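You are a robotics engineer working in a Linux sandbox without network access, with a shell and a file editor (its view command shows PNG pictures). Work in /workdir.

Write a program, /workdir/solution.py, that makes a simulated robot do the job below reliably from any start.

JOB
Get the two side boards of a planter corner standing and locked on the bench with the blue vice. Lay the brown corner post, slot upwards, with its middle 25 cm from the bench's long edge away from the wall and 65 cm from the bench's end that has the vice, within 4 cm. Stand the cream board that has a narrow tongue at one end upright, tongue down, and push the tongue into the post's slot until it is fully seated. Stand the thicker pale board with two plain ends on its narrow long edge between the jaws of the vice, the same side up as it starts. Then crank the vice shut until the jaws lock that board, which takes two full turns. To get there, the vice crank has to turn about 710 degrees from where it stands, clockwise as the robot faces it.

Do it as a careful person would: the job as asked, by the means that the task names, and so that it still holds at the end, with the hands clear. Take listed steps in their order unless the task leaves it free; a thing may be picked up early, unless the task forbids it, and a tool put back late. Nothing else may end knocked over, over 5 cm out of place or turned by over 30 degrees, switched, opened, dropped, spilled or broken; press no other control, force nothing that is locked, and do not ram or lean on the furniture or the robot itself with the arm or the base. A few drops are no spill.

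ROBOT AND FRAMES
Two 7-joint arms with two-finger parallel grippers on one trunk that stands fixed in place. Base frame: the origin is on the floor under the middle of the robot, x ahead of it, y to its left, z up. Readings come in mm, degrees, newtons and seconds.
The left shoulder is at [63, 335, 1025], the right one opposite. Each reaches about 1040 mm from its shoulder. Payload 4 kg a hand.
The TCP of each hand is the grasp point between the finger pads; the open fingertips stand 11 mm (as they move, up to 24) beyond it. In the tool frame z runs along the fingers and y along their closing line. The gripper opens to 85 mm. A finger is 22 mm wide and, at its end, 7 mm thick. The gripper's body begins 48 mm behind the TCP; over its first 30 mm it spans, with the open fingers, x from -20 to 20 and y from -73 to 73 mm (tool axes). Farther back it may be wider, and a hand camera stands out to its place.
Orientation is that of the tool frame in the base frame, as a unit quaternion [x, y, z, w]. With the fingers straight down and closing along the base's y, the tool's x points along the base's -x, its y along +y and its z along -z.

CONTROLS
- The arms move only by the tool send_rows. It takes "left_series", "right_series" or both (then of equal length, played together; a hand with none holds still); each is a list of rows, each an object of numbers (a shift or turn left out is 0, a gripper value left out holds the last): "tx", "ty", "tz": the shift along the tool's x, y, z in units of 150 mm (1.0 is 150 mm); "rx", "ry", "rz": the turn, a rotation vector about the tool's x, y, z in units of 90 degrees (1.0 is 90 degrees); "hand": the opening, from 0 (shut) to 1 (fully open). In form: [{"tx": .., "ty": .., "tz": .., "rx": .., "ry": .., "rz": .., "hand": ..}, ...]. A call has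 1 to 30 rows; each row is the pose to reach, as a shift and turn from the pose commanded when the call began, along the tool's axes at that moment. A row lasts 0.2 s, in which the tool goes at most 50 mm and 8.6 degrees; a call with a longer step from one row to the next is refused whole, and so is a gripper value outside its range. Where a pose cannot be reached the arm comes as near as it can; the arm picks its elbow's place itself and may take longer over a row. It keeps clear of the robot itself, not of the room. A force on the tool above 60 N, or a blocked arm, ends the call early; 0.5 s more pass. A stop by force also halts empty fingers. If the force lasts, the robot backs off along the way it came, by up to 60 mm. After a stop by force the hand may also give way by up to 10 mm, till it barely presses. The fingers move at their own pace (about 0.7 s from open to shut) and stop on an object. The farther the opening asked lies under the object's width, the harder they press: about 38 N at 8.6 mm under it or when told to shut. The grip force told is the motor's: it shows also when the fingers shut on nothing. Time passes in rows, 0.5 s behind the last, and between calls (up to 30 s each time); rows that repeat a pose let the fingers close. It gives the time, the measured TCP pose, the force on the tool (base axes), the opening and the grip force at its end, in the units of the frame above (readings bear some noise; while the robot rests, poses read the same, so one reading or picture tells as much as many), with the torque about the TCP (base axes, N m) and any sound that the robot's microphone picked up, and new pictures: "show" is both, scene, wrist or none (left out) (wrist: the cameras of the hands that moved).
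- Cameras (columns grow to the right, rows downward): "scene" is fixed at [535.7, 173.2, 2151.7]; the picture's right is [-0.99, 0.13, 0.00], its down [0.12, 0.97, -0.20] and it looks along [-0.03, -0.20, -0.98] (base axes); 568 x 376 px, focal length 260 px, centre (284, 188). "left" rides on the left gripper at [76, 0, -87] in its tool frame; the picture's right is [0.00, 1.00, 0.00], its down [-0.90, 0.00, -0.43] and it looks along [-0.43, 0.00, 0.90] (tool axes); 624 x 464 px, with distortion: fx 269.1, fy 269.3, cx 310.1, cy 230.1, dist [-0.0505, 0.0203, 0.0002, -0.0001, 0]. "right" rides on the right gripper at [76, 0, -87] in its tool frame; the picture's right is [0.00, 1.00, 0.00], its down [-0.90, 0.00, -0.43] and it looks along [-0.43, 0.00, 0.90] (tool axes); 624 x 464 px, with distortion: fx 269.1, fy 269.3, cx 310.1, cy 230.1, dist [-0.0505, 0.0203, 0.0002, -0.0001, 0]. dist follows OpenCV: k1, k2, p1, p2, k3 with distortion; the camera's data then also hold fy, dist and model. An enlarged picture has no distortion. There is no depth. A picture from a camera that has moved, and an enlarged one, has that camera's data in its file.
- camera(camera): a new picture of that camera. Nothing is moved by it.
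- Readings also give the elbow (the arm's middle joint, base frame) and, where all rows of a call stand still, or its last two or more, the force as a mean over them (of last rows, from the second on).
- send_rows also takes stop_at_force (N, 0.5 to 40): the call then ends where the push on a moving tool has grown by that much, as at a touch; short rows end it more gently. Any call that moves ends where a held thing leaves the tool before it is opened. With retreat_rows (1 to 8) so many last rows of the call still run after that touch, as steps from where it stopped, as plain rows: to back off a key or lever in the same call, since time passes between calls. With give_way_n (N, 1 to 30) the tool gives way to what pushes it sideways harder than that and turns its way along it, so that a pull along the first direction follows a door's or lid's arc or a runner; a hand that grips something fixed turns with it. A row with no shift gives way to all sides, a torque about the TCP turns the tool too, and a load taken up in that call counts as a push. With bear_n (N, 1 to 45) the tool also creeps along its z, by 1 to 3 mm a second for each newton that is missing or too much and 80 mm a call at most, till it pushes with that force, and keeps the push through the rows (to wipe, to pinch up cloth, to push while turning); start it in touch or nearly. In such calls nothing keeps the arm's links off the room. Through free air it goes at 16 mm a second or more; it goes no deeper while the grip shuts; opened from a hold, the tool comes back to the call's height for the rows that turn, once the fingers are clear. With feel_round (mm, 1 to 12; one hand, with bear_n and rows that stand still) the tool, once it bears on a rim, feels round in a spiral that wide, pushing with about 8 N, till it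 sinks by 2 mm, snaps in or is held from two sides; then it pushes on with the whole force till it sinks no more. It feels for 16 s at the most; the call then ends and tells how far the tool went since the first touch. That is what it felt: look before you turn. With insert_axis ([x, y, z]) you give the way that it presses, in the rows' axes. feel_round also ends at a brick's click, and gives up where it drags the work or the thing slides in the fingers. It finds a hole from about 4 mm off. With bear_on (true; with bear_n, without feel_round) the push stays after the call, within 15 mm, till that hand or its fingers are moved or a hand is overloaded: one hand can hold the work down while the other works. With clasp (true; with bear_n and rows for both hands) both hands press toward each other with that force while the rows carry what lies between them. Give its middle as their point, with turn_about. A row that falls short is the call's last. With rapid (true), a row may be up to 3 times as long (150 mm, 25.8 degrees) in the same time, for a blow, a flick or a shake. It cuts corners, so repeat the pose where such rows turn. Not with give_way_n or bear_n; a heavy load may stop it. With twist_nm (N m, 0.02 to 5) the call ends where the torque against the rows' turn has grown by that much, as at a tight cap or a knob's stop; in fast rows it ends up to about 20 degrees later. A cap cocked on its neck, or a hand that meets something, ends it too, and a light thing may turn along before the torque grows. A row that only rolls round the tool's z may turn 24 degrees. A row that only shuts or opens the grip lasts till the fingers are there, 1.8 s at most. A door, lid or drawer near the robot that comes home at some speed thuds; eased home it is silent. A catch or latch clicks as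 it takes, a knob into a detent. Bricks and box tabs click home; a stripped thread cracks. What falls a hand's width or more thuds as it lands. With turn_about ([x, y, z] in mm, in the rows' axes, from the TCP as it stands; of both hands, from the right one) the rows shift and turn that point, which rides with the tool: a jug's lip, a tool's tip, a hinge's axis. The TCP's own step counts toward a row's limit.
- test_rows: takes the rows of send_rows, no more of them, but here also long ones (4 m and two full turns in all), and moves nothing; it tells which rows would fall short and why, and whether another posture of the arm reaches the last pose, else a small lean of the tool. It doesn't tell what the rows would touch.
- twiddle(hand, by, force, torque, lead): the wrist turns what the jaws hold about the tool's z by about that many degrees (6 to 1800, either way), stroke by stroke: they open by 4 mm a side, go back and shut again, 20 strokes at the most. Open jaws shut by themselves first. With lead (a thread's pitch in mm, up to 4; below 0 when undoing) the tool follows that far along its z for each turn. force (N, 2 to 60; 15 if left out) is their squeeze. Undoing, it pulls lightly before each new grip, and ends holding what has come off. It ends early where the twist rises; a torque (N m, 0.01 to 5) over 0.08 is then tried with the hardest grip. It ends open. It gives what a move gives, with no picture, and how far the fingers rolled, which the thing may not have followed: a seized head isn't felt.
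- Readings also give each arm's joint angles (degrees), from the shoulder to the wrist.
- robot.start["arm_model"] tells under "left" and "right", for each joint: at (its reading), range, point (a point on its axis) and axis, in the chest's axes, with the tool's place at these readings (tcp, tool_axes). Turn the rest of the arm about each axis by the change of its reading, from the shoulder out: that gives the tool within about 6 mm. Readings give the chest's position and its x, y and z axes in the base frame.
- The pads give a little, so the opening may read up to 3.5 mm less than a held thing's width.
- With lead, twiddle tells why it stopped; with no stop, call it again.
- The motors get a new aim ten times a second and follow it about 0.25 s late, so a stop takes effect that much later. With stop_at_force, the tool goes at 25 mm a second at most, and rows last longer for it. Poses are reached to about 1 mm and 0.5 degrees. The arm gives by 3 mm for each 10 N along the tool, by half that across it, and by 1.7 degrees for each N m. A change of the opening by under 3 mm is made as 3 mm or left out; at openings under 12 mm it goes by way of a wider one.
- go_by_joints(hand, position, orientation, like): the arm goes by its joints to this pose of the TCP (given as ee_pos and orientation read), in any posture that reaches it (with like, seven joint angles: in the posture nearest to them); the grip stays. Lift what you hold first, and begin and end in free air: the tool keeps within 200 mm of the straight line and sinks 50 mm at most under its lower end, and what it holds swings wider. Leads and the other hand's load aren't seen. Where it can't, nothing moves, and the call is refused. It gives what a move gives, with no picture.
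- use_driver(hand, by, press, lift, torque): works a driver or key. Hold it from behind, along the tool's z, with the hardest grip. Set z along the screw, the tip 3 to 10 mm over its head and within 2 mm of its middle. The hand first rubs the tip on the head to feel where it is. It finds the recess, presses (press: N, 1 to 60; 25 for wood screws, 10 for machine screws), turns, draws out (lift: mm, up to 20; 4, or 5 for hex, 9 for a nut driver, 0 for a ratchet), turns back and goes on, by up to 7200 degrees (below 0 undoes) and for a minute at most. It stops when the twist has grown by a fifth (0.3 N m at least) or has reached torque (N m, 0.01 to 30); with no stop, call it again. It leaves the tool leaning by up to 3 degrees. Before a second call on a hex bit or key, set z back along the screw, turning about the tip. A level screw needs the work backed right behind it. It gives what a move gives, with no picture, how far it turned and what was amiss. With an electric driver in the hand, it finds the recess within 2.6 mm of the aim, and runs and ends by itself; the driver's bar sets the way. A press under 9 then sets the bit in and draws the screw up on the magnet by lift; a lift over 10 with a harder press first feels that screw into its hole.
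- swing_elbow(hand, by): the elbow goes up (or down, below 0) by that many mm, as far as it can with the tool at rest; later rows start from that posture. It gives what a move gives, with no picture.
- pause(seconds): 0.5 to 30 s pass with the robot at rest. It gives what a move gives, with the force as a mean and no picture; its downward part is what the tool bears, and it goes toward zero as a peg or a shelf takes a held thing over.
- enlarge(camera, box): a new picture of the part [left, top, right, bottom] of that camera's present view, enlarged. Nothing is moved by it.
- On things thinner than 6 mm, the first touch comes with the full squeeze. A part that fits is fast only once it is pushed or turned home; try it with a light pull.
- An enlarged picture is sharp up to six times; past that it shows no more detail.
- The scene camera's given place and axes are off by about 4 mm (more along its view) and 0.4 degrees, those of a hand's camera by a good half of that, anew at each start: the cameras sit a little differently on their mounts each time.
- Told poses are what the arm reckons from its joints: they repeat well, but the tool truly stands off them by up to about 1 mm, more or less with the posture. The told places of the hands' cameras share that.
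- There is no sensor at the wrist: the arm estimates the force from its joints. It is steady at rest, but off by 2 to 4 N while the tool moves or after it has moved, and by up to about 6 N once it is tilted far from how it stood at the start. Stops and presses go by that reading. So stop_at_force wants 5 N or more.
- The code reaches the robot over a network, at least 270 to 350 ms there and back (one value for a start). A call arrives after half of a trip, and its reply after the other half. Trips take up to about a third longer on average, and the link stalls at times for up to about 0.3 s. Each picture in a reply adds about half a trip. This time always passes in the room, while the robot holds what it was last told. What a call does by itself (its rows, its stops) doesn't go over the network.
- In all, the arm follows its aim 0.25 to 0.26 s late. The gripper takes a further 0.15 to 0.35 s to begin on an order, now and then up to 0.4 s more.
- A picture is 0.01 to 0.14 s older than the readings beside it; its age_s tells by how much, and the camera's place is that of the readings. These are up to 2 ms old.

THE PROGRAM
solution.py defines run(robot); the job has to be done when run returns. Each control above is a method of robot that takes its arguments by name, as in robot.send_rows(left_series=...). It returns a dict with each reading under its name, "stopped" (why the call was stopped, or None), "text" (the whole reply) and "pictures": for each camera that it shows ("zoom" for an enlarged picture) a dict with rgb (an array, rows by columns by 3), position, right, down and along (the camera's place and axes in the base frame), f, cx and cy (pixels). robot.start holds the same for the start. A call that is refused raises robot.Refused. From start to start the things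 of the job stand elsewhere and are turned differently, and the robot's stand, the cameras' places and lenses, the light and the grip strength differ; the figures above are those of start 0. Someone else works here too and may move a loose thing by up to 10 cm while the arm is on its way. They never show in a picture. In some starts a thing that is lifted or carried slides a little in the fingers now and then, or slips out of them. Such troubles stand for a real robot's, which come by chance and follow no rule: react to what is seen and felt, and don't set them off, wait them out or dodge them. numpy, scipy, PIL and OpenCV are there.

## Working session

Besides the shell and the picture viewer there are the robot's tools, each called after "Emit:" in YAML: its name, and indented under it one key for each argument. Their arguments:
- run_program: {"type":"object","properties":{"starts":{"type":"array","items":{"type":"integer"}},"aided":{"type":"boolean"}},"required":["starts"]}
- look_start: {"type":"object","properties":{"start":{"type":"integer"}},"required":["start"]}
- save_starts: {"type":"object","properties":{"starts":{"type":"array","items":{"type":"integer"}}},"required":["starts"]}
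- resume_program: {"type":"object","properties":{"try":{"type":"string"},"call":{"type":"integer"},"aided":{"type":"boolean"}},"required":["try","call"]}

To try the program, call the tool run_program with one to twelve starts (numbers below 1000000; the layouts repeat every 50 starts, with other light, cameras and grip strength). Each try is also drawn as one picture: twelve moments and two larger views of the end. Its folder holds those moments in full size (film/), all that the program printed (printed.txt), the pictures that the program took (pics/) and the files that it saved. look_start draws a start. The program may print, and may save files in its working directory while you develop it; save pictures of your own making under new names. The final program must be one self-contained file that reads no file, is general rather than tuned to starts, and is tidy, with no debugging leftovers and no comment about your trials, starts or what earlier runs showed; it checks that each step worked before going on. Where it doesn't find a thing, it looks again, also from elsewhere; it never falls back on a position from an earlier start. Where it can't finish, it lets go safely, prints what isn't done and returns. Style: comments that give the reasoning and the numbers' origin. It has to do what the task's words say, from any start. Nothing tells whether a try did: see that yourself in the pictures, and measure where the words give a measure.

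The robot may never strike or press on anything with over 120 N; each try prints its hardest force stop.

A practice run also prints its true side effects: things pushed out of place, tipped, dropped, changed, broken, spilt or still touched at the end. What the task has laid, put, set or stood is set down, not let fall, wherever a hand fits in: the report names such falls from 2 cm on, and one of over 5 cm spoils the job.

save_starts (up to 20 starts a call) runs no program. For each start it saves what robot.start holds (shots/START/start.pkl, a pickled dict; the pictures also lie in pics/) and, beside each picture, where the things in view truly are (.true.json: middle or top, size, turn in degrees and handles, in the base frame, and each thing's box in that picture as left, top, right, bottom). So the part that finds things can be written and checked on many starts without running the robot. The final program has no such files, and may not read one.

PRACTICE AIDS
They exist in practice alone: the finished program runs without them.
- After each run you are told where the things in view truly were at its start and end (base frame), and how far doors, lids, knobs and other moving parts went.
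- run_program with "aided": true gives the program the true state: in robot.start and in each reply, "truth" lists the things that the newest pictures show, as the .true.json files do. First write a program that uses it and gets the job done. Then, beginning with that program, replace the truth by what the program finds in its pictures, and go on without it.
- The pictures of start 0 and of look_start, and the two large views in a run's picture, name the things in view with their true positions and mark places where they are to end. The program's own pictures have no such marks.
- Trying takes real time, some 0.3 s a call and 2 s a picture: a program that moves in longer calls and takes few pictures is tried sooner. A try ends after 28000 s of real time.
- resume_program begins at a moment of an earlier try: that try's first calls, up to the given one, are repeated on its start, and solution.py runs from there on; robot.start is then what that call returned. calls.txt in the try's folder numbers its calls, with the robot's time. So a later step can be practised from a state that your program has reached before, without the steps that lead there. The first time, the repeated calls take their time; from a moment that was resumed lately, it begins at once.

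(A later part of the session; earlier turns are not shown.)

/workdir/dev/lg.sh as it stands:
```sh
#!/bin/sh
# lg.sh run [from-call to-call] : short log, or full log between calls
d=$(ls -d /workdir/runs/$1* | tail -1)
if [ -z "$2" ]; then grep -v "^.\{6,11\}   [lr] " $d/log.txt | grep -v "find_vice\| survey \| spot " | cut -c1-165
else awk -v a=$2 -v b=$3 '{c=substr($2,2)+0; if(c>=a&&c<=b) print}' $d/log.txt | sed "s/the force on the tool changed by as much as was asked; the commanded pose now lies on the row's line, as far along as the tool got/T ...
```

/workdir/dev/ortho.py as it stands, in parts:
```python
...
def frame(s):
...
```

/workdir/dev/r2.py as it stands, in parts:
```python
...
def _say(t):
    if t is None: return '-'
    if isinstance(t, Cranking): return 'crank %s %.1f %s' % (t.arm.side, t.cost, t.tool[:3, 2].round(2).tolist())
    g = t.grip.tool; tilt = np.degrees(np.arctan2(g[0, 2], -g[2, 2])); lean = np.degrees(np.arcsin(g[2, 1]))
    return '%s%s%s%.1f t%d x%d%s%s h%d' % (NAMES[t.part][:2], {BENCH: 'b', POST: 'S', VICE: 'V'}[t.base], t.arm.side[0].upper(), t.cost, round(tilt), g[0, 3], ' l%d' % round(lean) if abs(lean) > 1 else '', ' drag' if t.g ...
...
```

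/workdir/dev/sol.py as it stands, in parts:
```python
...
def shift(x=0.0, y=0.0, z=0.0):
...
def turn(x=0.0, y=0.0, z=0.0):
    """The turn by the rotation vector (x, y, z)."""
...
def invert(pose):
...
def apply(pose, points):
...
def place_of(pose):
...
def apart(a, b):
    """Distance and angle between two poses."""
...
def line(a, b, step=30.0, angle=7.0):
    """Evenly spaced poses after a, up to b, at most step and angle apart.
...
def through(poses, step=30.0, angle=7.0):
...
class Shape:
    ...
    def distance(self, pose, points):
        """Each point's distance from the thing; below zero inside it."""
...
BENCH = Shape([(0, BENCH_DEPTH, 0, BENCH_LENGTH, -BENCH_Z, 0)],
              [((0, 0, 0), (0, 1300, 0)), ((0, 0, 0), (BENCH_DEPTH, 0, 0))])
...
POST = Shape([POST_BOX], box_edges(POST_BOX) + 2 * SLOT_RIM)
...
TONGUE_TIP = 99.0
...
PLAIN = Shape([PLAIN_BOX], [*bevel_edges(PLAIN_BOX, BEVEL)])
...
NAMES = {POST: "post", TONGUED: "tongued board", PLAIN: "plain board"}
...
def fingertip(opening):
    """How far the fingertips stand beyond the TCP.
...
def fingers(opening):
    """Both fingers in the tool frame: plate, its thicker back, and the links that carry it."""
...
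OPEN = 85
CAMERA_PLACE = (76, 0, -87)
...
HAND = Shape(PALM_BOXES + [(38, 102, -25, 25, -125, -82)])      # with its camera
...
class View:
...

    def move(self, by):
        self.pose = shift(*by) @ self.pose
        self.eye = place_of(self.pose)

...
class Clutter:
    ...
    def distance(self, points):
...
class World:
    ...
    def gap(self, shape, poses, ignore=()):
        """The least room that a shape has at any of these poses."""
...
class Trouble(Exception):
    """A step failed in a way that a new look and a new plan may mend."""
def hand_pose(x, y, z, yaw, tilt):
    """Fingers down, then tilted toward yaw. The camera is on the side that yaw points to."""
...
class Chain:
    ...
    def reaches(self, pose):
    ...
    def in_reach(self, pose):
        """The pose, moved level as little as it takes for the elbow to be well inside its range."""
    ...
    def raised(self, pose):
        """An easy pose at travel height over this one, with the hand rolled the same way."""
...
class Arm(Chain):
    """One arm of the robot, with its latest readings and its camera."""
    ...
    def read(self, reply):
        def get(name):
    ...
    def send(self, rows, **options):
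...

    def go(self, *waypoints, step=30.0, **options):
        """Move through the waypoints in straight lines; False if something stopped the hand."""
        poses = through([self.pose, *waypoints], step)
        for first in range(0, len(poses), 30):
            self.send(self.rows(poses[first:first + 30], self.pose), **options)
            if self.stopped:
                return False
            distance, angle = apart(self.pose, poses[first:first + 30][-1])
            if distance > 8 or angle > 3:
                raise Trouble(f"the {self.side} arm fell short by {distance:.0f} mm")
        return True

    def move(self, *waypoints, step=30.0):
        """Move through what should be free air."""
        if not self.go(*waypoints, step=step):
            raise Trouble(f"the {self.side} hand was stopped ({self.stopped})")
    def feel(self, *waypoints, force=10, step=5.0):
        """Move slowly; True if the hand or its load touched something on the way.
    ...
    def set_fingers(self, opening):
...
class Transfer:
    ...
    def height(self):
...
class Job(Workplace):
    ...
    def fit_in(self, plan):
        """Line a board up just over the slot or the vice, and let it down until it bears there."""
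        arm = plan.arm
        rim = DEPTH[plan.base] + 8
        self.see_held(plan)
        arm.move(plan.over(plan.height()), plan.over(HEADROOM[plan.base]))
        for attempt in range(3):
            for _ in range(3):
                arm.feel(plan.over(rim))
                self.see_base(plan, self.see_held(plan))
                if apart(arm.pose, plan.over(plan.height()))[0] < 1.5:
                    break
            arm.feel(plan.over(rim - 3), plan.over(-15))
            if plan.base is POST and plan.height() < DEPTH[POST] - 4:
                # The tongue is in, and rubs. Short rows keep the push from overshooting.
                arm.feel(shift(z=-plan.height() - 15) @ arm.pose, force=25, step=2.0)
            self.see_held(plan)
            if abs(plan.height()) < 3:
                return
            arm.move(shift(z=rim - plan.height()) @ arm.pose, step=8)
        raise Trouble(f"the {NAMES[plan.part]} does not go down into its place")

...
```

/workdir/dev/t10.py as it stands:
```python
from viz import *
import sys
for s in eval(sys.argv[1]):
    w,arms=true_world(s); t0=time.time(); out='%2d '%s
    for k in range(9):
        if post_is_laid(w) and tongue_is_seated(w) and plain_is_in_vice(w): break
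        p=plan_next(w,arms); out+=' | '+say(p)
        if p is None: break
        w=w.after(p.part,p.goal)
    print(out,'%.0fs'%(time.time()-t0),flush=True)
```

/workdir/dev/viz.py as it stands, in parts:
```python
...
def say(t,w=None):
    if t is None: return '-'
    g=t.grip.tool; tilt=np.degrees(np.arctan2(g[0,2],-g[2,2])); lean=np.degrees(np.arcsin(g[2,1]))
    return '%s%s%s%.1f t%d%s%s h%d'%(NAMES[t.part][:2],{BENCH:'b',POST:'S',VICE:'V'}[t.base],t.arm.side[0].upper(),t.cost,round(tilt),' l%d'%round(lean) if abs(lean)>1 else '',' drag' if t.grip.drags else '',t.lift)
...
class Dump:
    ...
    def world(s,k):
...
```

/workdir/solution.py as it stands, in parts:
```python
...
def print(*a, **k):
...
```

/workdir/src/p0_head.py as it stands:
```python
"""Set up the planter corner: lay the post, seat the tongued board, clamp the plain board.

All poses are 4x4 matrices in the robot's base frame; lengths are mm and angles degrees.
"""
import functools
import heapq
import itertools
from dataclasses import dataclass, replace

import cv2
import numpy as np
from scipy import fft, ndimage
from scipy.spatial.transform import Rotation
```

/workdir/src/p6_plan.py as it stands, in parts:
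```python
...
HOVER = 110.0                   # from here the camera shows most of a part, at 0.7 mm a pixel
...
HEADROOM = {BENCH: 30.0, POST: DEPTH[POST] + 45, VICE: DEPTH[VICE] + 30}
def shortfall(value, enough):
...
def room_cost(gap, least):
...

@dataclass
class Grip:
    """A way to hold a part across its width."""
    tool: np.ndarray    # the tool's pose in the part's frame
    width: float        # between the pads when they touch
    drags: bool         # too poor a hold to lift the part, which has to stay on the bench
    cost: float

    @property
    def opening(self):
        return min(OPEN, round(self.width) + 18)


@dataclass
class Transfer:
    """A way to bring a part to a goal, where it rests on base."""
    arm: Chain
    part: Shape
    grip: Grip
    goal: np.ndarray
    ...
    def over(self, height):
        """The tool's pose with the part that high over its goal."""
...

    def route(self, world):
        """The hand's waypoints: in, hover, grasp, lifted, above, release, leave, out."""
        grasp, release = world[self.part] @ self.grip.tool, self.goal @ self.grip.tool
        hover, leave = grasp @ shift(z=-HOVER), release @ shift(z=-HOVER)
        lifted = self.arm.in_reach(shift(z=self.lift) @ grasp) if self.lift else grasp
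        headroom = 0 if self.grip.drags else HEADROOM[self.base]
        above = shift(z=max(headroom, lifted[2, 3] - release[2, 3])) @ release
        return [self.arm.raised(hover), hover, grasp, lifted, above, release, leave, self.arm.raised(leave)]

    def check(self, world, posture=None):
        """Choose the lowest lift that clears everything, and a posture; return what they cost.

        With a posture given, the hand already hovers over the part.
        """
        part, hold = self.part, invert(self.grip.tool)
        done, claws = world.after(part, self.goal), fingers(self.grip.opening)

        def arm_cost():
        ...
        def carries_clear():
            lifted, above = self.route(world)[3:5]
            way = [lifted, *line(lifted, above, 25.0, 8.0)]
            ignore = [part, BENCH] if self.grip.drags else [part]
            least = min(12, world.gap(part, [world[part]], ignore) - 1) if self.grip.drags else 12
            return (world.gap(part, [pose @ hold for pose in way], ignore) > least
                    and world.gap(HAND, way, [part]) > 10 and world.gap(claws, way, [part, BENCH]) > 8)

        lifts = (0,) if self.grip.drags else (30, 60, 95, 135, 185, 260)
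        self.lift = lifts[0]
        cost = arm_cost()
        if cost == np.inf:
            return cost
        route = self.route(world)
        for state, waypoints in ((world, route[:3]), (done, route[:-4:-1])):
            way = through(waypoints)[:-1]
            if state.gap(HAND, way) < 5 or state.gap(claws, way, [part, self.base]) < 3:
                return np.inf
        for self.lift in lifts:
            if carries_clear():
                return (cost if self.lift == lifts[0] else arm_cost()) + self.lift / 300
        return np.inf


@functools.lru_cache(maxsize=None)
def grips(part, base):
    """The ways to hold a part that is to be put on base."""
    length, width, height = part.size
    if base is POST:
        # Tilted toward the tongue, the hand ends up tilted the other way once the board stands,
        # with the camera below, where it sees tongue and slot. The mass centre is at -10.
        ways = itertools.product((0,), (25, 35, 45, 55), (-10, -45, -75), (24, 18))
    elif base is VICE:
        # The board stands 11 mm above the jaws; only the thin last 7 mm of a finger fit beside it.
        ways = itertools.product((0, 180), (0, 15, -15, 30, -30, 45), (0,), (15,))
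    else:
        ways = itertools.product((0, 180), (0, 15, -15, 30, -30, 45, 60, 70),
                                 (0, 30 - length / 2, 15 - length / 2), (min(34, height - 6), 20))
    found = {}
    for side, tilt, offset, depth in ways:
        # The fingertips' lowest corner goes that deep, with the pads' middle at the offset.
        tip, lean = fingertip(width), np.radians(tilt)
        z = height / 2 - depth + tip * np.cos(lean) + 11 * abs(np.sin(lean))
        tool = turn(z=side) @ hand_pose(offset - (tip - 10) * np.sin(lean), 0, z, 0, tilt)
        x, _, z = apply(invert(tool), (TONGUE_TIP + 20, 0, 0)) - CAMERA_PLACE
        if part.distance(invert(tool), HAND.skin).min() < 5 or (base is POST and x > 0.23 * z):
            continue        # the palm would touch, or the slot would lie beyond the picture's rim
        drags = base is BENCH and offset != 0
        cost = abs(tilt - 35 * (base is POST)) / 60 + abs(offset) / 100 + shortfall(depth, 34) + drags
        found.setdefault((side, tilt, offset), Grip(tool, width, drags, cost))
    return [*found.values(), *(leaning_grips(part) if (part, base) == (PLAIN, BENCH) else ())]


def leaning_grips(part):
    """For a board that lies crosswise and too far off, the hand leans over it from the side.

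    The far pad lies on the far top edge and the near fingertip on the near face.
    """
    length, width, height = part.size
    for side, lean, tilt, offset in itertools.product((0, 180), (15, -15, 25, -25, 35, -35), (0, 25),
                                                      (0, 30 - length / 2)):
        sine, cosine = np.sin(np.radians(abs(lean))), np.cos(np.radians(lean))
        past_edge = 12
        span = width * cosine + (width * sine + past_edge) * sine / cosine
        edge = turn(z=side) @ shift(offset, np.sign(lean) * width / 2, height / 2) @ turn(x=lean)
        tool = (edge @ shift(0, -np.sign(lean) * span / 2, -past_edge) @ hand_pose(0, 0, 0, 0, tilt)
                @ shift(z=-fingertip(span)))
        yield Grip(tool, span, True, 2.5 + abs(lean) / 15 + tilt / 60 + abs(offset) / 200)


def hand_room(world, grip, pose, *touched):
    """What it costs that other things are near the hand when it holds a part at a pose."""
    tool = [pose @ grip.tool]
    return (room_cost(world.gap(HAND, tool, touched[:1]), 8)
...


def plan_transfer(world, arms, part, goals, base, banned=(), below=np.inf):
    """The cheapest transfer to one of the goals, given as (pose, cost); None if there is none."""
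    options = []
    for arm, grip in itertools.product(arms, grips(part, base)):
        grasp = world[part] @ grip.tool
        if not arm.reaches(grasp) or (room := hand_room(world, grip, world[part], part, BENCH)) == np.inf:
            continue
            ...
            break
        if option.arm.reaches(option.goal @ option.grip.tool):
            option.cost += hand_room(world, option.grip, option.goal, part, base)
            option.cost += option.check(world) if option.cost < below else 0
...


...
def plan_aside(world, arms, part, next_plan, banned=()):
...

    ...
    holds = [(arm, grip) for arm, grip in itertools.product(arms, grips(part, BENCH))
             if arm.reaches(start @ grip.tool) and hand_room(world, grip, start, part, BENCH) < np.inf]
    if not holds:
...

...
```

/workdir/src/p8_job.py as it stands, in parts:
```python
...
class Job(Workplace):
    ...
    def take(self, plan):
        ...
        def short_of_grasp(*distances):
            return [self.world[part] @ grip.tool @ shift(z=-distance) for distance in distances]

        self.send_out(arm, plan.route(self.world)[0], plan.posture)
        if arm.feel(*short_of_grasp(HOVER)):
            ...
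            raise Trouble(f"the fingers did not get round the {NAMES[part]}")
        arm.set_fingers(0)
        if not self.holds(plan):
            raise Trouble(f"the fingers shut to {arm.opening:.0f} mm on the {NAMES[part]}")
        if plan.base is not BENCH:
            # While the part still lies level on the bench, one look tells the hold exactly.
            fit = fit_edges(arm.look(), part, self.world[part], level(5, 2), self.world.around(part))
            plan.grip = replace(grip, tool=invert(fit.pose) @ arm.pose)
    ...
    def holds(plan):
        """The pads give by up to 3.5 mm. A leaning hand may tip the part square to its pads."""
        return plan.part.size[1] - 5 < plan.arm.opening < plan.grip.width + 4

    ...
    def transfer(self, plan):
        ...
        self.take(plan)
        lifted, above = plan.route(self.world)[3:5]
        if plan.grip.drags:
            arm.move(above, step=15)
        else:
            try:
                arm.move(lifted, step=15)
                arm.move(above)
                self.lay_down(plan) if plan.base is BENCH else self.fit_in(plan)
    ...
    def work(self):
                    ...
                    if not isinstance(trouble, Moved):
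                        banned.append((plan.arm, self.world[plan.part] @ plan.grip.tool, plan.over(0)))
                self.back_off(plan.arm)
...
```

View /workdir/runs/016_start2/film.png

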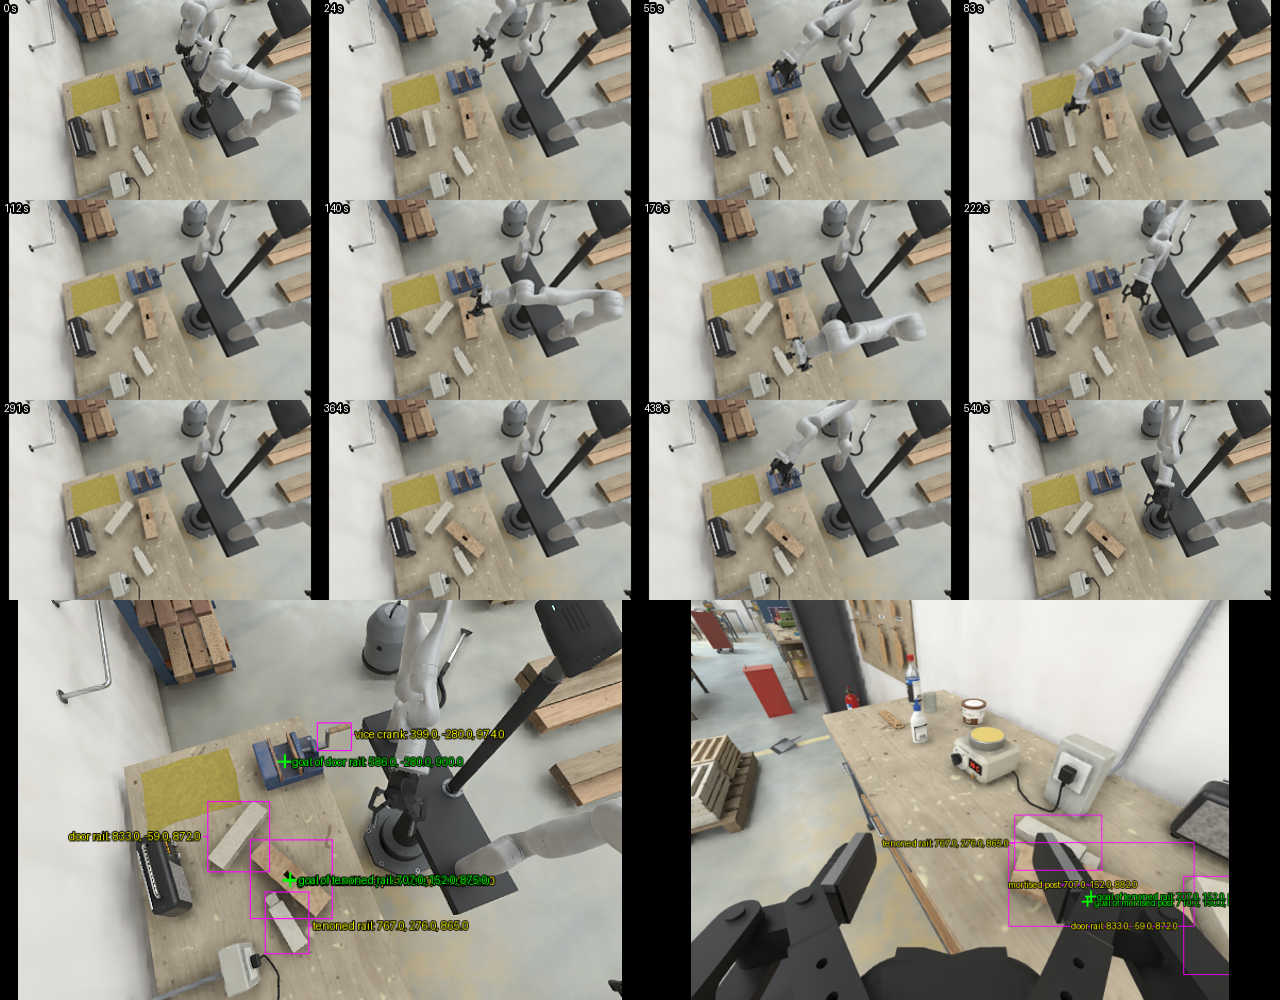

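```bash
cd /workdir; grep -n "left the tool" runs/016_start5/log.txt | cut -c1-220; cat runs/016_start5/printed.txt; sh dev/lg.sh 016_start5 | grep -B3 -A3 "left the tool"
```

```text
161:  427 c168   l 21   [609.7 279.  938.5] F [0.3 1.4 0.2] w 0.0 10.8 HELD ten [-19  19  73] z865 t0 stopped in row 18 (left hand): the held thing left the tool; the commanded pose is now the measured one
162:  427 c168 ## Trying again: the left hand was stopped (stopped in row 18 (left hand): the held thing left the tool; the commanded pose is now the measured one).
Trying again: the post is not where it was.
Trying again: the left arm fell short by 12 mm.
Trying again: the left arm fell short by 13 mm.
Trying again: the left hand was stopped (stopped in row 18 (left hand): the held thing left the tool; the commanded pose is now the measured one).
Trying again: the left arm fell short by 12 mm.
Trying again: the left arm fell short by 13 mm.
Trying again: the left arm fell short by 12 mm.
Not done: seat the tongued board, stand the plain board in the vice, lock the vice.
pobR4.9 t30 x-1 h95 | pobR4.9 t30 x-1 h95 | tobL1.3 t0 x0 h30 | toSL1.3 t35 x-15 h30 | toSL1.8 t45 x-16 h30 | toSL2.5 t45 x-51 h30 | toSL0.8 t35 x-15 h30 | toSL1.5 t45 x-16 h30 | tobL0.7 t0 x0 h30 | toSL0.9 t35 x-15 h30 sim 761 s, 317 calls, 77 pics
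  413 c162 fit 40 see_held tongued sup 0.56 ends 0.68 by [ 3.4  0.  -1.3] [0.  2.2 0. ] err [ 0.8 -1.3 -4. ] yaw 12.9 tilt 90/87.7
  416 c165 fit 41 see_held tongued sup 0.58 ends 0.75 by [-4.   0.   1.4] [ 0.  -2.6 -0. ] err [0.2 0.6 0.4] yaw 8.0 tilt 88/87.7
  416 c165 fit 41 see_base slot sup 0.89 ends 0.00 by [0.  0.7 0. ] [ 0.   0.  -0.4] err [0.1 0.5 0.5] yaw 0.4 tilt 0/0.0
  427 c168 ## Trying again: the left hand was stopped (stopped in row 18 (left hand): the held thing left the tool; the commanded pose is now the measured one).
  453 c181 PLAN toSL0.8 t35 x-15 h30 0s
  472 c186 fit 45 track tongued sup 0.76 ends 0.77 by [2.  0.3 0. ] [ 0.   0.  -0.1] err [0.9 1.3 0. ] yaw 0.0 tilt 0/0.0
  478 c190 fit 46 track tongued sup 0.76 ends 0.76 by [-0.4 -0.2  0. ] [ 0.  0. -0.] err [0.8 0.9 0. ] yaw 0.0 tilt 0/0.0
```

```bash
cd /workdir; sh dev/lg.sh 016_start1 | cut -c1-150 | tail -32; grep HELD runs/016_start1/log.txt | grep doo | cut -c1-170
```

```text
   48 c16 PLAN plbL3.0 t15 x-103 drag h0 3s
   69 c21 fit 6 track plain sup 0.77 ends 0.68 by [-0.8  0.2  0. ] [ 0.   0.  -0.1] err [-1.   0.3  0. ] yaw -0.0 tilt 0/0.0
   75 c25 fit 7 track plain sup 0.11 ends 0.04 by [ 0.3 -4.4  0. ] [ 0.   0.  -0.9] err [-36.1  36.5   0. ] yaw -0.9 tilt 0/0.0
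   75 c25 ## Trying again: the plain board is not where it was.
   95 c34 PLAN pobL1.6 t0 x0 h30 6s
  121 c39 fit 10 track post sup 0.88 ends 0.94 by [-0.3  0.9  0. ] [0.  0.  0.1] err [-0.6 -0.1  0.5] yaw -0.1 tilt 0/0.0
  126 c43 fit 11 track post sup 0.84 ends 0.95 by [0.1 0.1 0. ] [0.  0.  0.2] err [-0.7 -0.2  0.5] yaw 0.0 tilt 0/0.0
  144 c53 fit 12 track post sup 0.96 ends 0.95 by [-0.4 -0.1  0. ] [0.  0.  0.1] err [-0.5 -0.4  0.5] yaw 0.1 tilt 0/0.0
  157 c57 PLAN toSL1.3 t35 x-15 h95 0s
  181 c62 fit 14 track tongued sup 0.80 ends 0.87 by [1.2 1.6 0. ] [0.  0.  0.4] err [ 0.3 -0.3  0. ] yaw 0.2 tilt 0/0.0
  186 c66 fit 15 track tongued sup 0.80 ends 0.86 by [ 0.2 -0.   0. ] [0. 0. 0.] err [ 0.4 -0.5  0. ] yaw 0.2 tilt 0/0.0
  193 c69 fit 16 take tongued sup 0.89 ends 0.83 by [-0.8  0.2  0. ] [0. 0. 0.] err [0.  0.3 0. ] yaw 0.3 tilt 0/0.0
  199 c72 fit 17 see_held tongued sup 0.75 ends 0.77 by [ 0.6  0.  -0.6] [ 0.   0.3 -0. ] err [-1.1  1.6  0.1] yaw -16.9 tilt 90/90.0
  204 c75 fit 18 see_held tongued sup 0.84 ends 0.80 by [-0.1 -0.  -0.2] [ 0.  -0.6 -0. ] err [-1.1  1.7  0.3] yaw 73.7 tilt 90/89.6
  204 c75 fit 18 see_base slot sup 0.97 ends 0.92 by [-0.  -0.6  0. ] [ 0.  0. -0.] err [-0.7  0.3  0.5] yaw 0.1 tilt 0/0.0
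  210 c78 fit 19 see_held tongued sup 0.89 ends 0.00 by [ 0.2 -0.   0.3] [ 0. -1. -0.] err [-0.7  1.2 -0.5] yaw -30.6 tilt 90/89.8
  217 c82 fit 20 track tongued sup 0.68 ends 0.35 by [ 0.   0.5 -1.2] [ 0.4  0.  -0. ] err [-0.5  1.6  0. ] yaw 44.7 tilt 90/90.0
  228 c86 PLAN plVL2.7 t30 x-5 h60 0s
  247 c91 fit 22 track plain sup 0.82 ends 0.93 by [-0.5  0.2  0. ] [ 0.   0.  -0.1] err [-1.4  0.4  0. ] yaw 0.1 tilt 0/0.0
  252 c95 fit 23 track plain sup 0.81 ends 0.91 by [-0.6 -0.1  0. ] [ 0.  0. -0.] err [-1.1 -0.1  0. ] yaw 0.1 tilt 0/0.0
  259 c98 fit 24 take plain sup 0.81 ends 0.91 by [ 0.2 -0.1  0. ] [0. 0. 0.] err [-0.1  0.1  0. ] yaw 0.2 tilt 0/0.0
  267 c101 fit 25 see_held plain sup 0.75 ends 0.90 by [ 0.5  0.  -0.4] [0.  0.3 0. ] err [ 0.6 -0.3  0.3] yaw 0.1 tilt 0/0.7
  270 c104 fit 26 see_held plain sup 0.79 ends 0.90 by [-0.1  0.   0.4] [ 0.   0.2 -0. ] err [ 0.  -0.4  0.4] yaw -0.4 tilt 0/0.2
  270 c104 fit 26 see_base vice sup 0.66 ends 0.53 by [ 2.  -2.5  0. ] [0.  0.  0.1] 
  272 c106 fit 27 see_held plain sup 0.79 ends 0.90 by [-0.  0.  0.] [-0. -0. -0.] err [-0.3 -0.6 -0. ] yaw -0.0 tilt 1/0.4
  272 c106 fit 27 see_base vice sup 0.74 ends 0.67 by [0.  0.2 0. ] [0. 0. 0.] 
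  277 c108 fit 28 see_held plain sup 0.75 ends 0.90 by [-0.7  0.   0.9] [0.  0.4 0. ] err [-0.5  0.7  1.3] yaw 0.0 tilt 0/0.6
  284 c112 fit 29 track plain sup 0.79 ends 0.93 by [ 0.5 -0.2  0. ] [ 0.  0. -0.] err [0.1 0.4 0. ] yaw -0.0 tilt 0/0.0
  294 c116 PLAN crank left 0.5 [0.42, -0.0, -0.91] 1s
  366 c146 ## The job is done.
  259 c97   l 1  {'hand': 0.0} [556.5 817.5 929.5] F [ 0.4 -1.8  1.2] w 44.9 41.1 HELD doo [-17  -1  42] z885 t0 
  261 c99   l 4   [556.  817.5 989.3] F [ 0.4 -0.9 -3.6] w 44.9 40.8 HELD doo [-17   0  42] z945 t0 
  267 c100   l 24   [ 571.6  256.4 1064.2] F [-0.2  0.1 -4. ] w 44.9 40.6 HELD doo [-17  -1  42] z1019 t1 
  269 c102   l 2   [ 570.1  256.  1067.4] F [-0.8 -1.3 -4.2] w 44.9 41.0 HELD doo [-17  -1  42] z1022 t0 
  270 c103   l 5 {'stop_at_force': 10}  [ 570.4  257.9 1045. ] F [ 0.2 -1.9 -2.5] w 44.9 40.6 HELD doo [-18  -1  42] z1000 t0 
  272 c105   l 1 {'stop_at_force': 10}  [ 573.4  256.2 1043.9] F [ 0.7 -1.6 -4. ] w 44.9 40.6 HELD doo [-18  -1  42] z999 t1 
  277 c107   l 17 {'stop_at_force': 10}  [573.7 255.6 979.8] F [-1.5 -2.1 -2.4] w 44.9 40.4 HELD doo [-17   0  42] z935 t0 stopped in row 16 (left hand): the force on the
  315 c124   l 1  {'hand': 0.0} [ 417.7   92.4 1009.8] F [ 1.  -1.7  0.1] w 23.5 40.6 HELD doo [-173   -1  163] z935 t0 
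  319 c125   l 12   [475.9  33.8 928.8] F [-5.   3.9  7.7] w 23.3 40.4 HELD doo [-206   82   92] z935 t0 
  322 c126   l 12   [420.1  88.1 832.8] F [ 9.7 -8.7 -8.9] w 23.3 41.0 HELD doo [-249    6    3] z935 t0 
  325 c127   l 12   [358.6 149.8 919.9] F [ 3.9 -6.3 -7.7] w 23.5 40.8 HELD doo [-213  -83   79] z935 t0 
  329 c128   l 12   [ 414.4   93.7 1016.1] F [-9.3  3.  11.7] w 23.5 40.5 HELD doo [-171   -6  170] z935 t0 
  332 c129   l 12   [475.1  32.7 928.9] F [-7.2  4.   8.2] w 23.3 40.2 HELD doo [-210   82   93] z935 t0 
  335 c130   l 12   [420.4  87.2 834.4] F [  8.6  -8.9 -13.8] w 23.3 40.5 HELD doo [-252    6    6] z935 t0 
  338 c131   l 12   [358.  149.2 920.4] F [  0.4  -7.3 -12.3] w 23.5 41.0 HELD doo [-220  -83   83] z935 t0 
  341 c132   l 9   [ 389.6  118.  1010.9] F [-19.   11.7  17.3] w 23.5 40.6 HELD doo [-182  -43  167] z935 t0 
  342 c133   l 1   [ 396.5  111.  1013.6] F [-14.6   6.5  16. ] w 23.5 40.3 HELD doo [-181  -30  171] z935 t0 
  343 c134   l 1   [ 399.7  107.8 1014.4] F [-12.1   6.4  13.3] w 23.5 41.1 HELD doo [-181  -26  172] z935 t0 
  344 c135   l 1   [ 403.   104.5 1015. ] F [-12.    6.6  13.8] w 23.5 40.7 HELD doo [-181  -21  173] z935 t0 
  345 c136   l 1   [ 405.   102.6 1015.1] F [-16.3   7.1  14.3] w 23.3 40.8 HELD doo [-181  -19  173] z935 t0 
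  346 c137   l 1   [ 407.5  100.4 1015.4] F [-17.8  10.2  15.6] w 23.3 40.3 HELD doo [-181  -16  173] z935 t0 
  348 c138   l 1   [ 408.6   98.9 1015.5] F [-19.2  12.6  15.9] w 23.3 41.4 HELD doo [-181  -15  173] z935 t0 
  349 c139   l 1   [ 410.2   97.6 1015.8] F [-24.6  15.4  15. ] w 23.5 40.8 HELD doo [-181  -14  173] z935 t0 
  350 c140   l 1   [ 410.1   97.7 1015.7] F [-12.    6.1  12.9] w 23.5 40.6 HELD doo [-181  -12  173] z935 t0 
```

```bash
cd /workdir; python3 - <<'E'
import re
p='src/p5_arm.py'; s=open(p).read()
old=s[s.index('    def go(self'):s.index('    def move(self')]
new='''    def go(self, *waypoints, step=30.0, **options):
        """Move through the waypoints in straight lines; False if the hand did not get through."""
        poses = through([self.pose, *waypoints], step)
        while poses:
            batch, poses = poses[:30], poses[30:]
            self.send(self.rows(batch, self.pose), **options)
            if not self.stopped and np.greater(apart(self.pose, batch[-1]), (8, 3)).any():
                # The arm is soft, and rows count from the pose last ordered: take that one back.
                self.send(self.rows(line(batch[-1], self.pose), batch[-1]))
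                self.stopped = "it fell short"
            if self.stopped:
                return False
        return True

'''
s=s.replace(old,new); open(p,'w').write(s)
p='src/p8_job.py'; s=open(p).read()
s=s.replace("arm.feel(shift(z=-plan.height() - 15) @ arm.pose, force=25, step=2.0)","arm.feel(shift(z=-plan.height() - 25) @ arm.pose, force=22, step=2.0)")
open(p,'w').write(s)
E
cat dev/build.sh dev/mk.sh; sh dev/build.sh
cat > dev/e8.py <<'E'

np.set_printoptions(suppress=True, precision=1)
def run(robot):
    S=dict(pose=None)
    def pose_of(r):
        T=shift(*r['right_ee_pos']); T[:3,:3]=Rotation.from_quat(r['right_orientation']).as_matrix(); return T
    aim=[pose_of(robot.start)]
    def go(P,hand=None,step=8):
        rows=Arm.rows(None,line(aim[0],P,step),aim[0])
        if hand is not None:
            for k,r in enumerate(rows): r['hand']=hand[0]+(hand[1]-hand[0])*(k+1)/len(rows)
        r=robot.send_rows(right_series=rows); aim[0]=P if not r['stopped'] else pose_of(r)
        t=[t for t in r['truth'] if t['name']=='door rail'][0]
        print(np.array(r['right_ee_pos'])-place_of(P),'F',r['right_ft_force'],'w',r['right_gripper_width'],r['right_gripper_force'],apply(invert(pose_of(r)),t['centre']),'z',t['centre'][2],'tilt',t.get('tilt'),r['stopped'])
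    T=aim[0]; y=T[:3,1]*-np.sign(T[2,1]); y[2]=0; y/=np.linalg.norm(y)
    go(T,(0,0))
    go(T,(0,0))
    for f in (0.33,0.66,1): go(shift(*(48*y+(0,0,13))*f)@T)
    go(shift(*(78*y+(0,0,13)))@T)
    go(shift(*(108*y+(0,0,20)))@T)
    go(shift(*(108*y+(0,0,45)))@T)
E
cat dev/sol.py dev/e8.py > solution.py
```

```text
#!/bin/sh
cd /workdir/src; cat p*.py > ../dev/sol.py
#!/bin/sh
# development build: program + hooks
cd /workdir; sh dev/build.sh; cat dev/sol.py dev/r2.py > solution.py; python3 -m py_compile solution.py; rm -rf __pycache__
```

Emit:
resume_program:
  try: "016_start2"
  call: 24
  aided: true

```text
start 2: the program ran to its end; ended at 104 s after 8 calls; force stops 0; side effects: vice rail is still touched; picture: runs/017_start2/film.png
truly, at the start (base frame, mm): mortised post middle [643.0, 17.0, 882.0], turned -96.0 degrees; joinery bench top top [830.0, 500.0, 850.0], turned -90.0 degrees; tenoned rail middle [767.0, 276.0, 865.0], turned -76.0 degrees; mortise top [643.0, 17.0, 875.0], turned -96.0 degrees; door rail middle [917.0, -1.0, 885.0], turned 89.0 degrees; vice jaws top [586.0, -280.0, 900.0], turned -90.0 degrees; vice crank middle [399.0, -280.0, 974.0], turned to 0.0 degrees (shut 0.0, open 1800.0); vice jaw middle [536.0, -280.0, 930.0], slid to 0.0 (shut 0.0, open 50.0)
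truly, at the end (base frame, mm): mortised post middle [643.0, 17.0, 882.0], turned -96.0 degrees; tenoned rail middle [767.0, 276.0, 865.0], turned -76.0 degrees; mortise top [643.0, 17.0, 875.0], turned -96.0 degrees; door rail middle [823.0, 3.0, 922.0], turned 89.0 degrees; vice crank middle [399.0, -280.0, 974.0], turned to 0.0 degrees (shut 0.0, open 1800.0); radio volume knob middle [1045.0, -45.0, 906.0], turned to 0.0 degrees (shut 0.0, open 270.0); radio tuning knob middle [1049.0, -91.0, 906.0], turned to 0.0 degrees (shut 0.0, open 270.0); radio middle [1092.0, 12.0, 946.0], turned -85.0 degrees; polishing cloth middle [968.0, -320.0, 851.0], its own corners [[1156.0, -186.0, 851.0], [796.0, -186.0, 851.0], [787.0, -446.0, 851.0], [1147.0, -446.0, 851.0]], 100% lying open; wax warmer plug middle [878.0, 360.0, 980.0], turned -90.0 degrees; vice jaw middle [536.0, -280.0, 930.0], slid to 0.0 (shut 0.0, open 50.0); wax warmer cord middle [861.0, 429.0, 870.0]
truly, parts that move: vice crank turns from 0 (shut) to 1800 (open) degrees: 0 at the start, 0 to 0 on the way, 0 at the end; vice jaw slides from 0 (shut) to 50 (open) mm: 0 at the start, 0 to 0 on the way, 0 at the end; radio tuning knob turns from 0 (shut) to 270 (open) degrees: 0 at the start, 0 to 0 on the way, 0 at the end; radio volume knob turns from 0 (shut) to 270 (open) degrees: 0 at the start, 0 to 0 on the way, 0 at the end
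[ 0.6  0.1 11. ] F [-1.1, -3.0, 7.7] w 54.9 38.3 [-4.1 -6.3 32.2] z 889.0 tilt 11 None
[ 0.6  0.1 11. ] F [-1.0, -3.0, 7.7] w 54.9 38.9 [-4.1 -6.3 32.2] z 889.0 tilt 11 None
[ 3.  -0.8 11.9] F [1.7, -3.9, 7.8] w 49.5 36.0 [-5.7 -4.3 37.7] z 891.0 tilt 22 None
[ 2.3 -0.8  5.8] F [4.5, -1.8, 2.9] w 45.3 39.5 [-5.9  1.2 38. ] z 892.0 tilt 35 None
[ 1.6 -0.3  2. ] F [3.3, -0.9, 1.8] w 45.3 40.2 [-6.   1.3 38.5] z 892.0 tilt 35 None
[1.  0.6 2. ] F [3.6, -3.2, 3.1] w 45.3 40.0 [-5.5  1.  38.5] z 892.0 tilt 35 None
[ 0.4  0.4 -1.4] F [0.6, -1.4, -5.5] w 45.3 39.8 [-5.1  0.6 38.9] z 895.0 tilt 34 None
[0.6 0.8 0.3] F [0.4, -2.0, -6.7] w 45.3 40.0 [-5.4  0.6 38.4] z 922.0 tilt 34 None
```

```bash
cd /workdir; python3 - <<'E'
p='src/p0_head.py'; s=open(p).read()
s=s.replace("from dataclasses import dataclass, replace\n","from collections import namedtuple\nfrom dataclasses import dataclass, replace\n"); open(p,'w').write(s)
p='src/p6_plan.py'; s=open(p).read()
old=s[s.index('@dataclass\nclass Grip'):s.index('@dataclass\nclass Transfer')]
new='''@dataclass
class Grip:
    """A way to hold a part across its width. The poses are the tool's, in the part's frame."""
    entry: np.ndarray   # where the fingers shut
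    drawn: np.ndarray   # where they then go, to tip the part square to the pads if it is not
    tool: np.ndarray    # while the part is held
    width: float        # between the pads when they first touch
    drags: bool         # too poor a hold to lift the part, which has to stay on the bench
    cost: float

    @property
    def opening(self):
        return min(OPEN, round(self.width) + 18)


Route = namedtuple("Route", "start hover grasp drawn lifted above release leave end")


'''
s=s.replace(old,new)
old=s[s.index('    def route(self, world)'):s.index('    def check(self')]
new='''    def route(self, world):
        arm, grip = self.arm, self.grip
        grasp, drawn, release = world[self.part] @ grip.entry, world[self.part] @ grip.drawn, self.over(0)
        hover, leave = grasp @ shift(z=-HOVER), release @ shift(z=-HOVER)
        lifted = arm.in_reach(shift(z=self.lift) @ drawn) if self.lift else drawn
        above = self.over(0 if grip.drags else max(HEADROOM[self.base], lifted[2, 3] - release[2, 3]))
        return Route(arm.raised(hover), hover, grasp, drawn, lifted, above, release, leave, arm.raised(leave))

'''
s=s.replace(old,new)
s=s.replace('''            lifted, above = self.route(world)[3:5]
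            way = [lifted, *line(lifted, above, 25.0, 8.0)]
''','''            route = self.route(world)
            way = [route.lifted, *line(route.lifted, route.above, 25.0, 8.0)]
''')
old=s[s.index('    found = {}\n    for side, tilt'):s.index('def hand_room')]
new='''    found = {}
    for side, tilt, offset, depth in ways:
        tool = turn(z=side) @ square_hold(part, tilt, offset, depth)
        x, _, z = apply(invert(tool), (TONGUE_TIP + 20, 0, 0)) - CAMERA_PLACE
        if part.distance(invert(tool), HAND.skin).min() < 5 or (base is POST and x > 0.23 * z):
            continue        # the palm would touch, or the slot would lie beyond the picture's rim
        drags = base is BENCH and offset != 0
        cost = abs(tilt - 35 * (base is POST)) / 60 + abs(offset) / 100 + shortfall(depth, 34) + drags
        found.setdefault((side, tilt, offset), Grip(tool, tool, tool, width, drags, cost))
    return [*found.values(), *(leaning_grips(part) if (part, base) == (PLAIN, BENCH) else ())]


def leaning_grips(part):
    """For a board that lies crosswise and too far off, the hand leans over it from the side.

    The far pad takes the far top edge and the near fingertip the near face. Drawn toward the
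    robot, the board then rolls on its near bottom edge until it lies flat between the pads.
    """
    length, width, height = part.size
    for side, lean, tilt, offset in itertools.product((0, 180), (15, -15, 25, -25, 35, -35), (0, 25),
                                                      (0, 30 - length / 2)):
        far, depth = np.sign(lean) * width / 2, 20
        held = square_hold(part, tilt, offset, depth)
        sine, cosine = np.sin(np.radians(abs(lean))), np.cos(np.radians(lean))
        span = (width + (depth - 4) * sine) / cosine
        # The far pad keeps its place on the edge while the fingers shut and grow longer.
        opened = (shift(y=-np.sign(lean) * (span - width) / 2) @ held
                  @ shift(z=fingertip(width) - fingertip(span)))
        entry, drawn = (turn(z=side) @ edge @ turn(x=lean) @ invert(edge) @ tool for edge, tool in
                        ((shift(0, far, height / 2), opened), (shift(0, -far, -height / 2), held)))
        cost = 2.5 + abs(lean) / 15 + tilt / 60 + abs(offset) / 100 + (offset != 0)
        yield Grip(entry, drawn, turn(z=side) @ held, span, offset != 0, cost)


'''
s=s.replace(old,new)
s=s.replace('''@functools.lru_cache(maxsize=None)
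def grips(''','''def square_hold(part, tilt, offset, depth):
    """The tool's pose with the fingertips' lowest corner that deep, the pads' middle at the offset."""
    tip, sine, cosine = fingertip(part.size[1]), np.sin(np.radians(tilt)), np.cos(np.radians(tilt))
    z = part.size[2] / 2 - depth + tip * cosine + 11 * abs(sine)
    return hand_pose(offset - (tip - 10) * sine, 0, z, 0, tilt)


@functools.lru_cache(maxsize=None)
def grips(''')
old=s[s.index('def hand_room'):s.index('def plan_transfer')]
new='''def hand_room(world, grip, tool, *touched):
    """What it costs that other things are near the hand while it is round a part."""
    return (room_cost(world.gap(HAND, [tool], touched[:1]), 8)
            + room_cost(world.gap(fingers(grip.opening), [tool], touched), 3))


'''
s=s.replace(old,new)
s=s.replace('''        grasp = world[part] @ grip.tool
        if not arm.reaches(grasp) or (room := hand_room(world, grip, world[part], part, BENCH)) == np.inf:''','''        grasp = world[part] @ grip.entry
        if not arm.reaches(grasp) or (room := hand_room(world, grip, grasp, part, BENCH)) == np.inf:''')
s=s.replace('''        if option.arm.reaches(option.goal @ option.grip.tool):
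            option.cost += hand_room(world, option.grip, option.goal, part, base)''','''        if option.arm.reaches(option.over(0)):
            option.cost += hand_room(world, option.grip, option.over(0), part, base)''')
s=s.replace('''             if arm.reaches(start @ grip.tool) and hand_room(world, grip, start, part, BENCH) < np.inf]''','''             if arm.reaches(grasp := start @ grip.entry) and hand_room(world, grip, grasp, part, BENCH) < np.inf]''')
open(p,'w').write(s)

p='src/p8_job.py'; s=open(p).read()
s=s.replace("self.world[part] @ grip.tool @ shift(z=-distance)","self.world[part] @ grip.entry @ shift(z=-distance)")
s=s.replace("plan.route(self.world)[0], plan.posture","plan.route(self.world).start, plan.posture")
s=s.replace('''        arm.set_fingers(0)
        if not self.holds(plan):
            raise Trouble(f"the fingers shut to {arm.opening:.0f} mm on the {NAMES[part]}")''','''        arm.set_fingers(0)
        if grip.drawn is not grip.entry:
            route = plan.route(self.world)
            arm.send(arm.rows(line(route.grasp, route.drawn, 6.0), route.grasp))
        if not self.holds(plan):
            raise Trouble(f"the fingers shut to {arm.opening:.0f} mm on the {NAMES[part]}")''')
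s=s.replace('''        """The pads give by up to 3.5 mm. A leaning hand may tip the part square to its pads."""
        return plan.part.size[1] - 5 < plan.arm.opening < plan.grip.width + 4''','''        """The pads give by up to 3.5 mm."""
        return abs(plan.arm.opening - plan.part.size[1]) < 5''')
s=s.replace('''        lifted, above = plan.route(self.world)[3:5]
        if plan.grip.drags:
            arm.move(above, step=15)
        else:
            try:
                arm.move(lifted, step=15)
                arm.move(above)''','''        route = plan.route(self.world)
        if plan.grip.drags:
            arm.move(route.above, step=15)
        else:
            try:
                arm.move(route.lifted, step=15)
                arm.move(route.above)''')
s=s.replace('''        lifted, above = plan.route(self.world)[3:5]
        nearer_goal = apart(plan.arm.pose, above)[0] < apart(plan.arm.pose, lifted)[0]
        plan.arm.move(*([above, lifted] if nearer_goal else [lifted]))''','''        route = plan.route(self.world)
        nearer_goal = apart(plan.arm.pose, route.above)[0] < apart(plan.arm.pose, route.lifted)[0]
        plan.arm.move(*([route.above, route.lifted] if nearer_goal else [route.lifted]))''')
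s=s.replace("self.world[plan.part] @ plan.grip.tool, plan.over(0)","self.world[plan.part] @ plan.grip.entry, plan.over(0)")
open(p,'w').write(s)
for p in ('dev/r2.py','dev/viz.py'):
    s=open(p).read(); s=s.replace("g = t.grip.tool;","g = t.grip.entry;").replace("g=t.grip.tool;","g=t.grip.entry;"); open(p,'w').write(s)
E
sh dev/build.sh; cd dev; python3 - <<'E'
from viz import *
for g in list(leaning_grips(PLAIN))[16:20]:
    print(place_of(g.entry),place_of(g.drawn)-place_of(g.entry),apart(g.entry,g.drawn),apply(invert(g.tool),(0,0,0)),g.width,g.opening,'finger-board',PLAIN.distance(invert(g.entry),fingers(round(g.width)).skin).min(),'lowest',apply(g.entry,fingers(g.opening).skin)[:,2].min()+35,apply(g.entry,HAND.skin)[:,2].min()+35)
E
time sh par.sh t10.py 'range(40)'
```

```text
[ 0.  -3.1 13.9] [  0.  -42.2  22.9] (np.float64(47.97405766711063), np.float64(0.0)) [ 0.  -0.  36.9] 66.13817710562088 84 finger-board -2.3724531980590875 lowest 11.479338270842291 45.82138079804285
[-100.    -3.1   13.9] [  0.  -42.2  22.9] (np.float64(47.97405766711063), np.float64(0.0)) [100.   -0.   36.9] 66.13817710562088 84 finger-board -2.3724531980590875 lowest 11.479338270842291 45.82138079804285
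[-3.2 -4.9 16.4] [ -1.9 -41.9  22.5] (np.float64(47.638944101143295), np.float64(0.0)) [-12.1  -0.   37.9] 66.13817710562088 84 finger-board -2.3704338101253732 lowest 11.016941481044501 37.682213388027336
[-103.2   -4.9   16.4] [ -1.9 -41.9  22.5] (np.float64(47.638944101143295), np.float64(0.0)) [78.5 -0.  80.2] 66.13817710562088 84 finger-board -2.3704338101253732 lowest 11.016941481044501 37.682213388027336
 0  | pobL4.6 t-15 h30 | tobL0.5 t0 h30 | toSL1.6 t35 h30 | plVR1.8 t-30 h135 5s
 1  | plbL3.3 t-30 drag h0 | pobL1.6 t0 h30 | toSL1.3 t35 h95 | plVL1.4 t0 h95 9s
 2  | plbR10.3 t30 l35 drag h0 | pobL4.7 t15 h30 | tobL3.0 t45 h30 | toSL1.5 t35 h135 | plVR2.1 t45 h135 9s
 3  | plbL3.8 t-45 h95 | pobL4.9 t30 h30 | pobL4.7 t30 h30 | pobL4.7 t30 h30 | pobL4.7 t30 h30 | pobL4.7 t30 h30 | pobL4.7 t30 h30 | pobL4.7 t30 h30 | pobL4.7 t30 h30 47s
 4  | pobL6.6 t0 h30 | plbL4.1 t-45 h95 | toSL1.4 t35 h95 | plVR1.6 t-15 h135 5s
 5  | pobR4.9 t-30 h95 | tobL0.8 t0 h30 | toSL0.7 t35 h30 | plVR3.3 t-45 h260 5s
 6  | plbR7.3 t30 l35 h30 | pobR1.5 t-15 h30 | toSL1.0 t35 h30 | plVR1.8 t15 h95 14s
 7  | plbR2.0 t45 h30 | pobL1.5 t-15 h30 | toSL0.7 t35 h30 | plVR2.0 t30 h135 9s
 8  | pobL4.6 t0 h30 | tobL1.3 t0 h30 | toSL0.7 t35 h30 | plVR1.6 t15 h95 3s
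 9  | plbL1.2 t0 h30 | pobL1.5 t0 h30 | toSL1.1 t35 h135 | plVL1.4 t0 h135 6s
10  | plbR5.1 t-45 h60 | pobL1.3 t15 h30 | toSL0.8 t35 h30 | plVR2.0 t-45 h135 39s
11  | plbR1.6 t30 h30 | pobL1.8 t15 h30 | toSL1.1 t35 h30 | plVR1.7 t15 h135 9s
12  | plbL7.8 t27 l-25 h30 | pobL1.7 t-15 h30 | toSL1.3 t25 h30 | plVR1.7 t15 h135 5s
13  | pobL1.4 t0 h30 | toSL1.3 t35 h60 | plVL1.6 t15 h95 6s
14  | plbR5.6 t-26 l-15 h30 | pobR4.3 t0 h30 | tobL1.9 t0 h260 | toSL2.4 t45 h135 | plVR1.6 t-15 h95 12s
15  | plbL2.5 t-30 h260 | pobL8.8 t-15 h30 | plbL0.8 t0 h30 | pobL4.4 t-15 h30 | pobL4.4 t-15 h30 | pobL4.4 t-15 h30 | pobL4.4 t-15 h30 | pobL4.4 t-15 h30 | pobL4.4 t-15 h30 66s
16  | plbR7.0 t-45 drag h0 | plbL2.1 t-15 h30 | pobL5.7 t45 drag h0 | toSL1.1 t25 h30 | plVR1.5 t30 h95 31s
17  | plbR7.4 t-30 l35 h30 | tobL0.8 t0 h30 | pobL1.7 t15 h30 | toSL1.1 t35 h30 | plVR1.9 t-30 h135 8s
18  | pobL4.5 t0 h30 | tobL0.5 t0 h30 | toSL1.1 t35 h30 | plVL1.4 t0 h95 5s
19  | pobL4.8 t15 h30 | pobL4.7 t30 h30 | pobL4.7 t30 h30 | pobL4.7 t30 h30 | pobL4.7 t30 h30 | pobL4.7 t30 h30 | pobL4.7 t30 h30 | pobL4.7 t30 h30 | pobL4.7 t30 h30 37s
20  | pobL4.8 t0 h30 | tobL2.0 t0 h260 | toSL3.3 t25 h135 | plVL1.6 t0 h135 12s
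21  | plbL6.0 t0 l25 h30 | pobL2.2 t0 h30 | toSL1.9 t25 h30 | plVL1.3 t0 h135 7s
22  | pobL4.8 t30 h30 | tobL1.2 t0 h30 | toSL1.5 t25 h30 | plVR2.6 t-30 h135 6s
23  | plbL10.8 t-30 l-35 drag h0 | pobL4.7 t0 h30 | tobL0.8 t0 h30 | toSL2.5 t35 h60 | plVR2.3 t-45 h135 12s
24  | plbL2.7 t0 drag h0 | pobL4.3 t0 h30 | tobL0.5 t0 h30 | toSL2.9 t25 h30 | plVL0.9 t0 h95 7s
25  | pobL5.9 t0 h30 | tobL0.9 t0 h30 | toSL3.7 t45 h60 | plVL2.7 t15 h260 8s
26  | pobL1.5 t0 h30 | toSL1.2 t35 h30 | plVL1.3 t0 h95 4s
27  | plbR1.2 t30 h30 | pobL5.4 t-15 h30 | tobL2.8 t0 drag h0 | toSL1.4 t35 h135 | plVR1.7 t15 h135 8s
28  | plbL8.4 t-30 l-35 h260 | pobL3.6 t-30 h95 | toSL1.7 t25 h30 | plVR1.3 t0 h135 6s
29  | plbL7.1 t27 l-25 h185 | pobL1.7 t15 h30 | toSL1.1 t35 h30 | plVR1.7 t15 h135 8s
30  | plbL2.7 t0 drag h0 | pobL4.3 t0 h30 | tobL0.6 t0 h30 | toSL2.2 t25 h30 | plVL1.7 t0 h95 5s
31  | tobL1.3 t0 h30 | pobL7.5 t-15 h30 | toSL2.6 t25 h135 | - 38s
32  | plbL2.1 t30 h60 | pobL4.8 t-15 h95 | tobL0.7 t0 h30 | toSL0.7 t35 h30 | plVR1.5 t15 h135 9s
33  | plbL1.9 t30 h30 | pobL2.2 t-30 h30 | toSL1.4 t35 h135 | plVR3.0 t45 h185 6s
34  | pobL1.7 t-15 h30 | toSL1.2 t35 h95 | plVR3.5 t45 h95 9s
35  | pobL4.8 t0 h30 | toSL3.2 t25 h30 | plVR2.8 t45 h135 2s
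36  | plbL1.9 t30 h30 | pobL4.7 t15 h30 | tobL4.8 t-15 drag h0 | toSL2.0 t45 h30 | plVR1.8 t15 h135 15s
37  | plbL7.5 t27 l25 h260 | pobL5.1 t30 h30 | tobL5.0 t-30 drag h0 | tobL2.3 t0 h95 | toSL1.5 t35 h135 | plVR1.5 t30 h95 21s
38  | plbL2.6 t-15 h95 | pobL4.4 t0 h30 | tobL1.6 t0 h95 | toSL3.0 t25 h135 | plVL1.5 t-15 h135 10s
39  | pobL4.9 t0 h30 | tobL1.2 t0 h30 | toSL3.0 t25 h135 | plVL2.1 t-15 h260 11s
real	5m25.821s
user	8m54.087s
sys	0m0.480s
```

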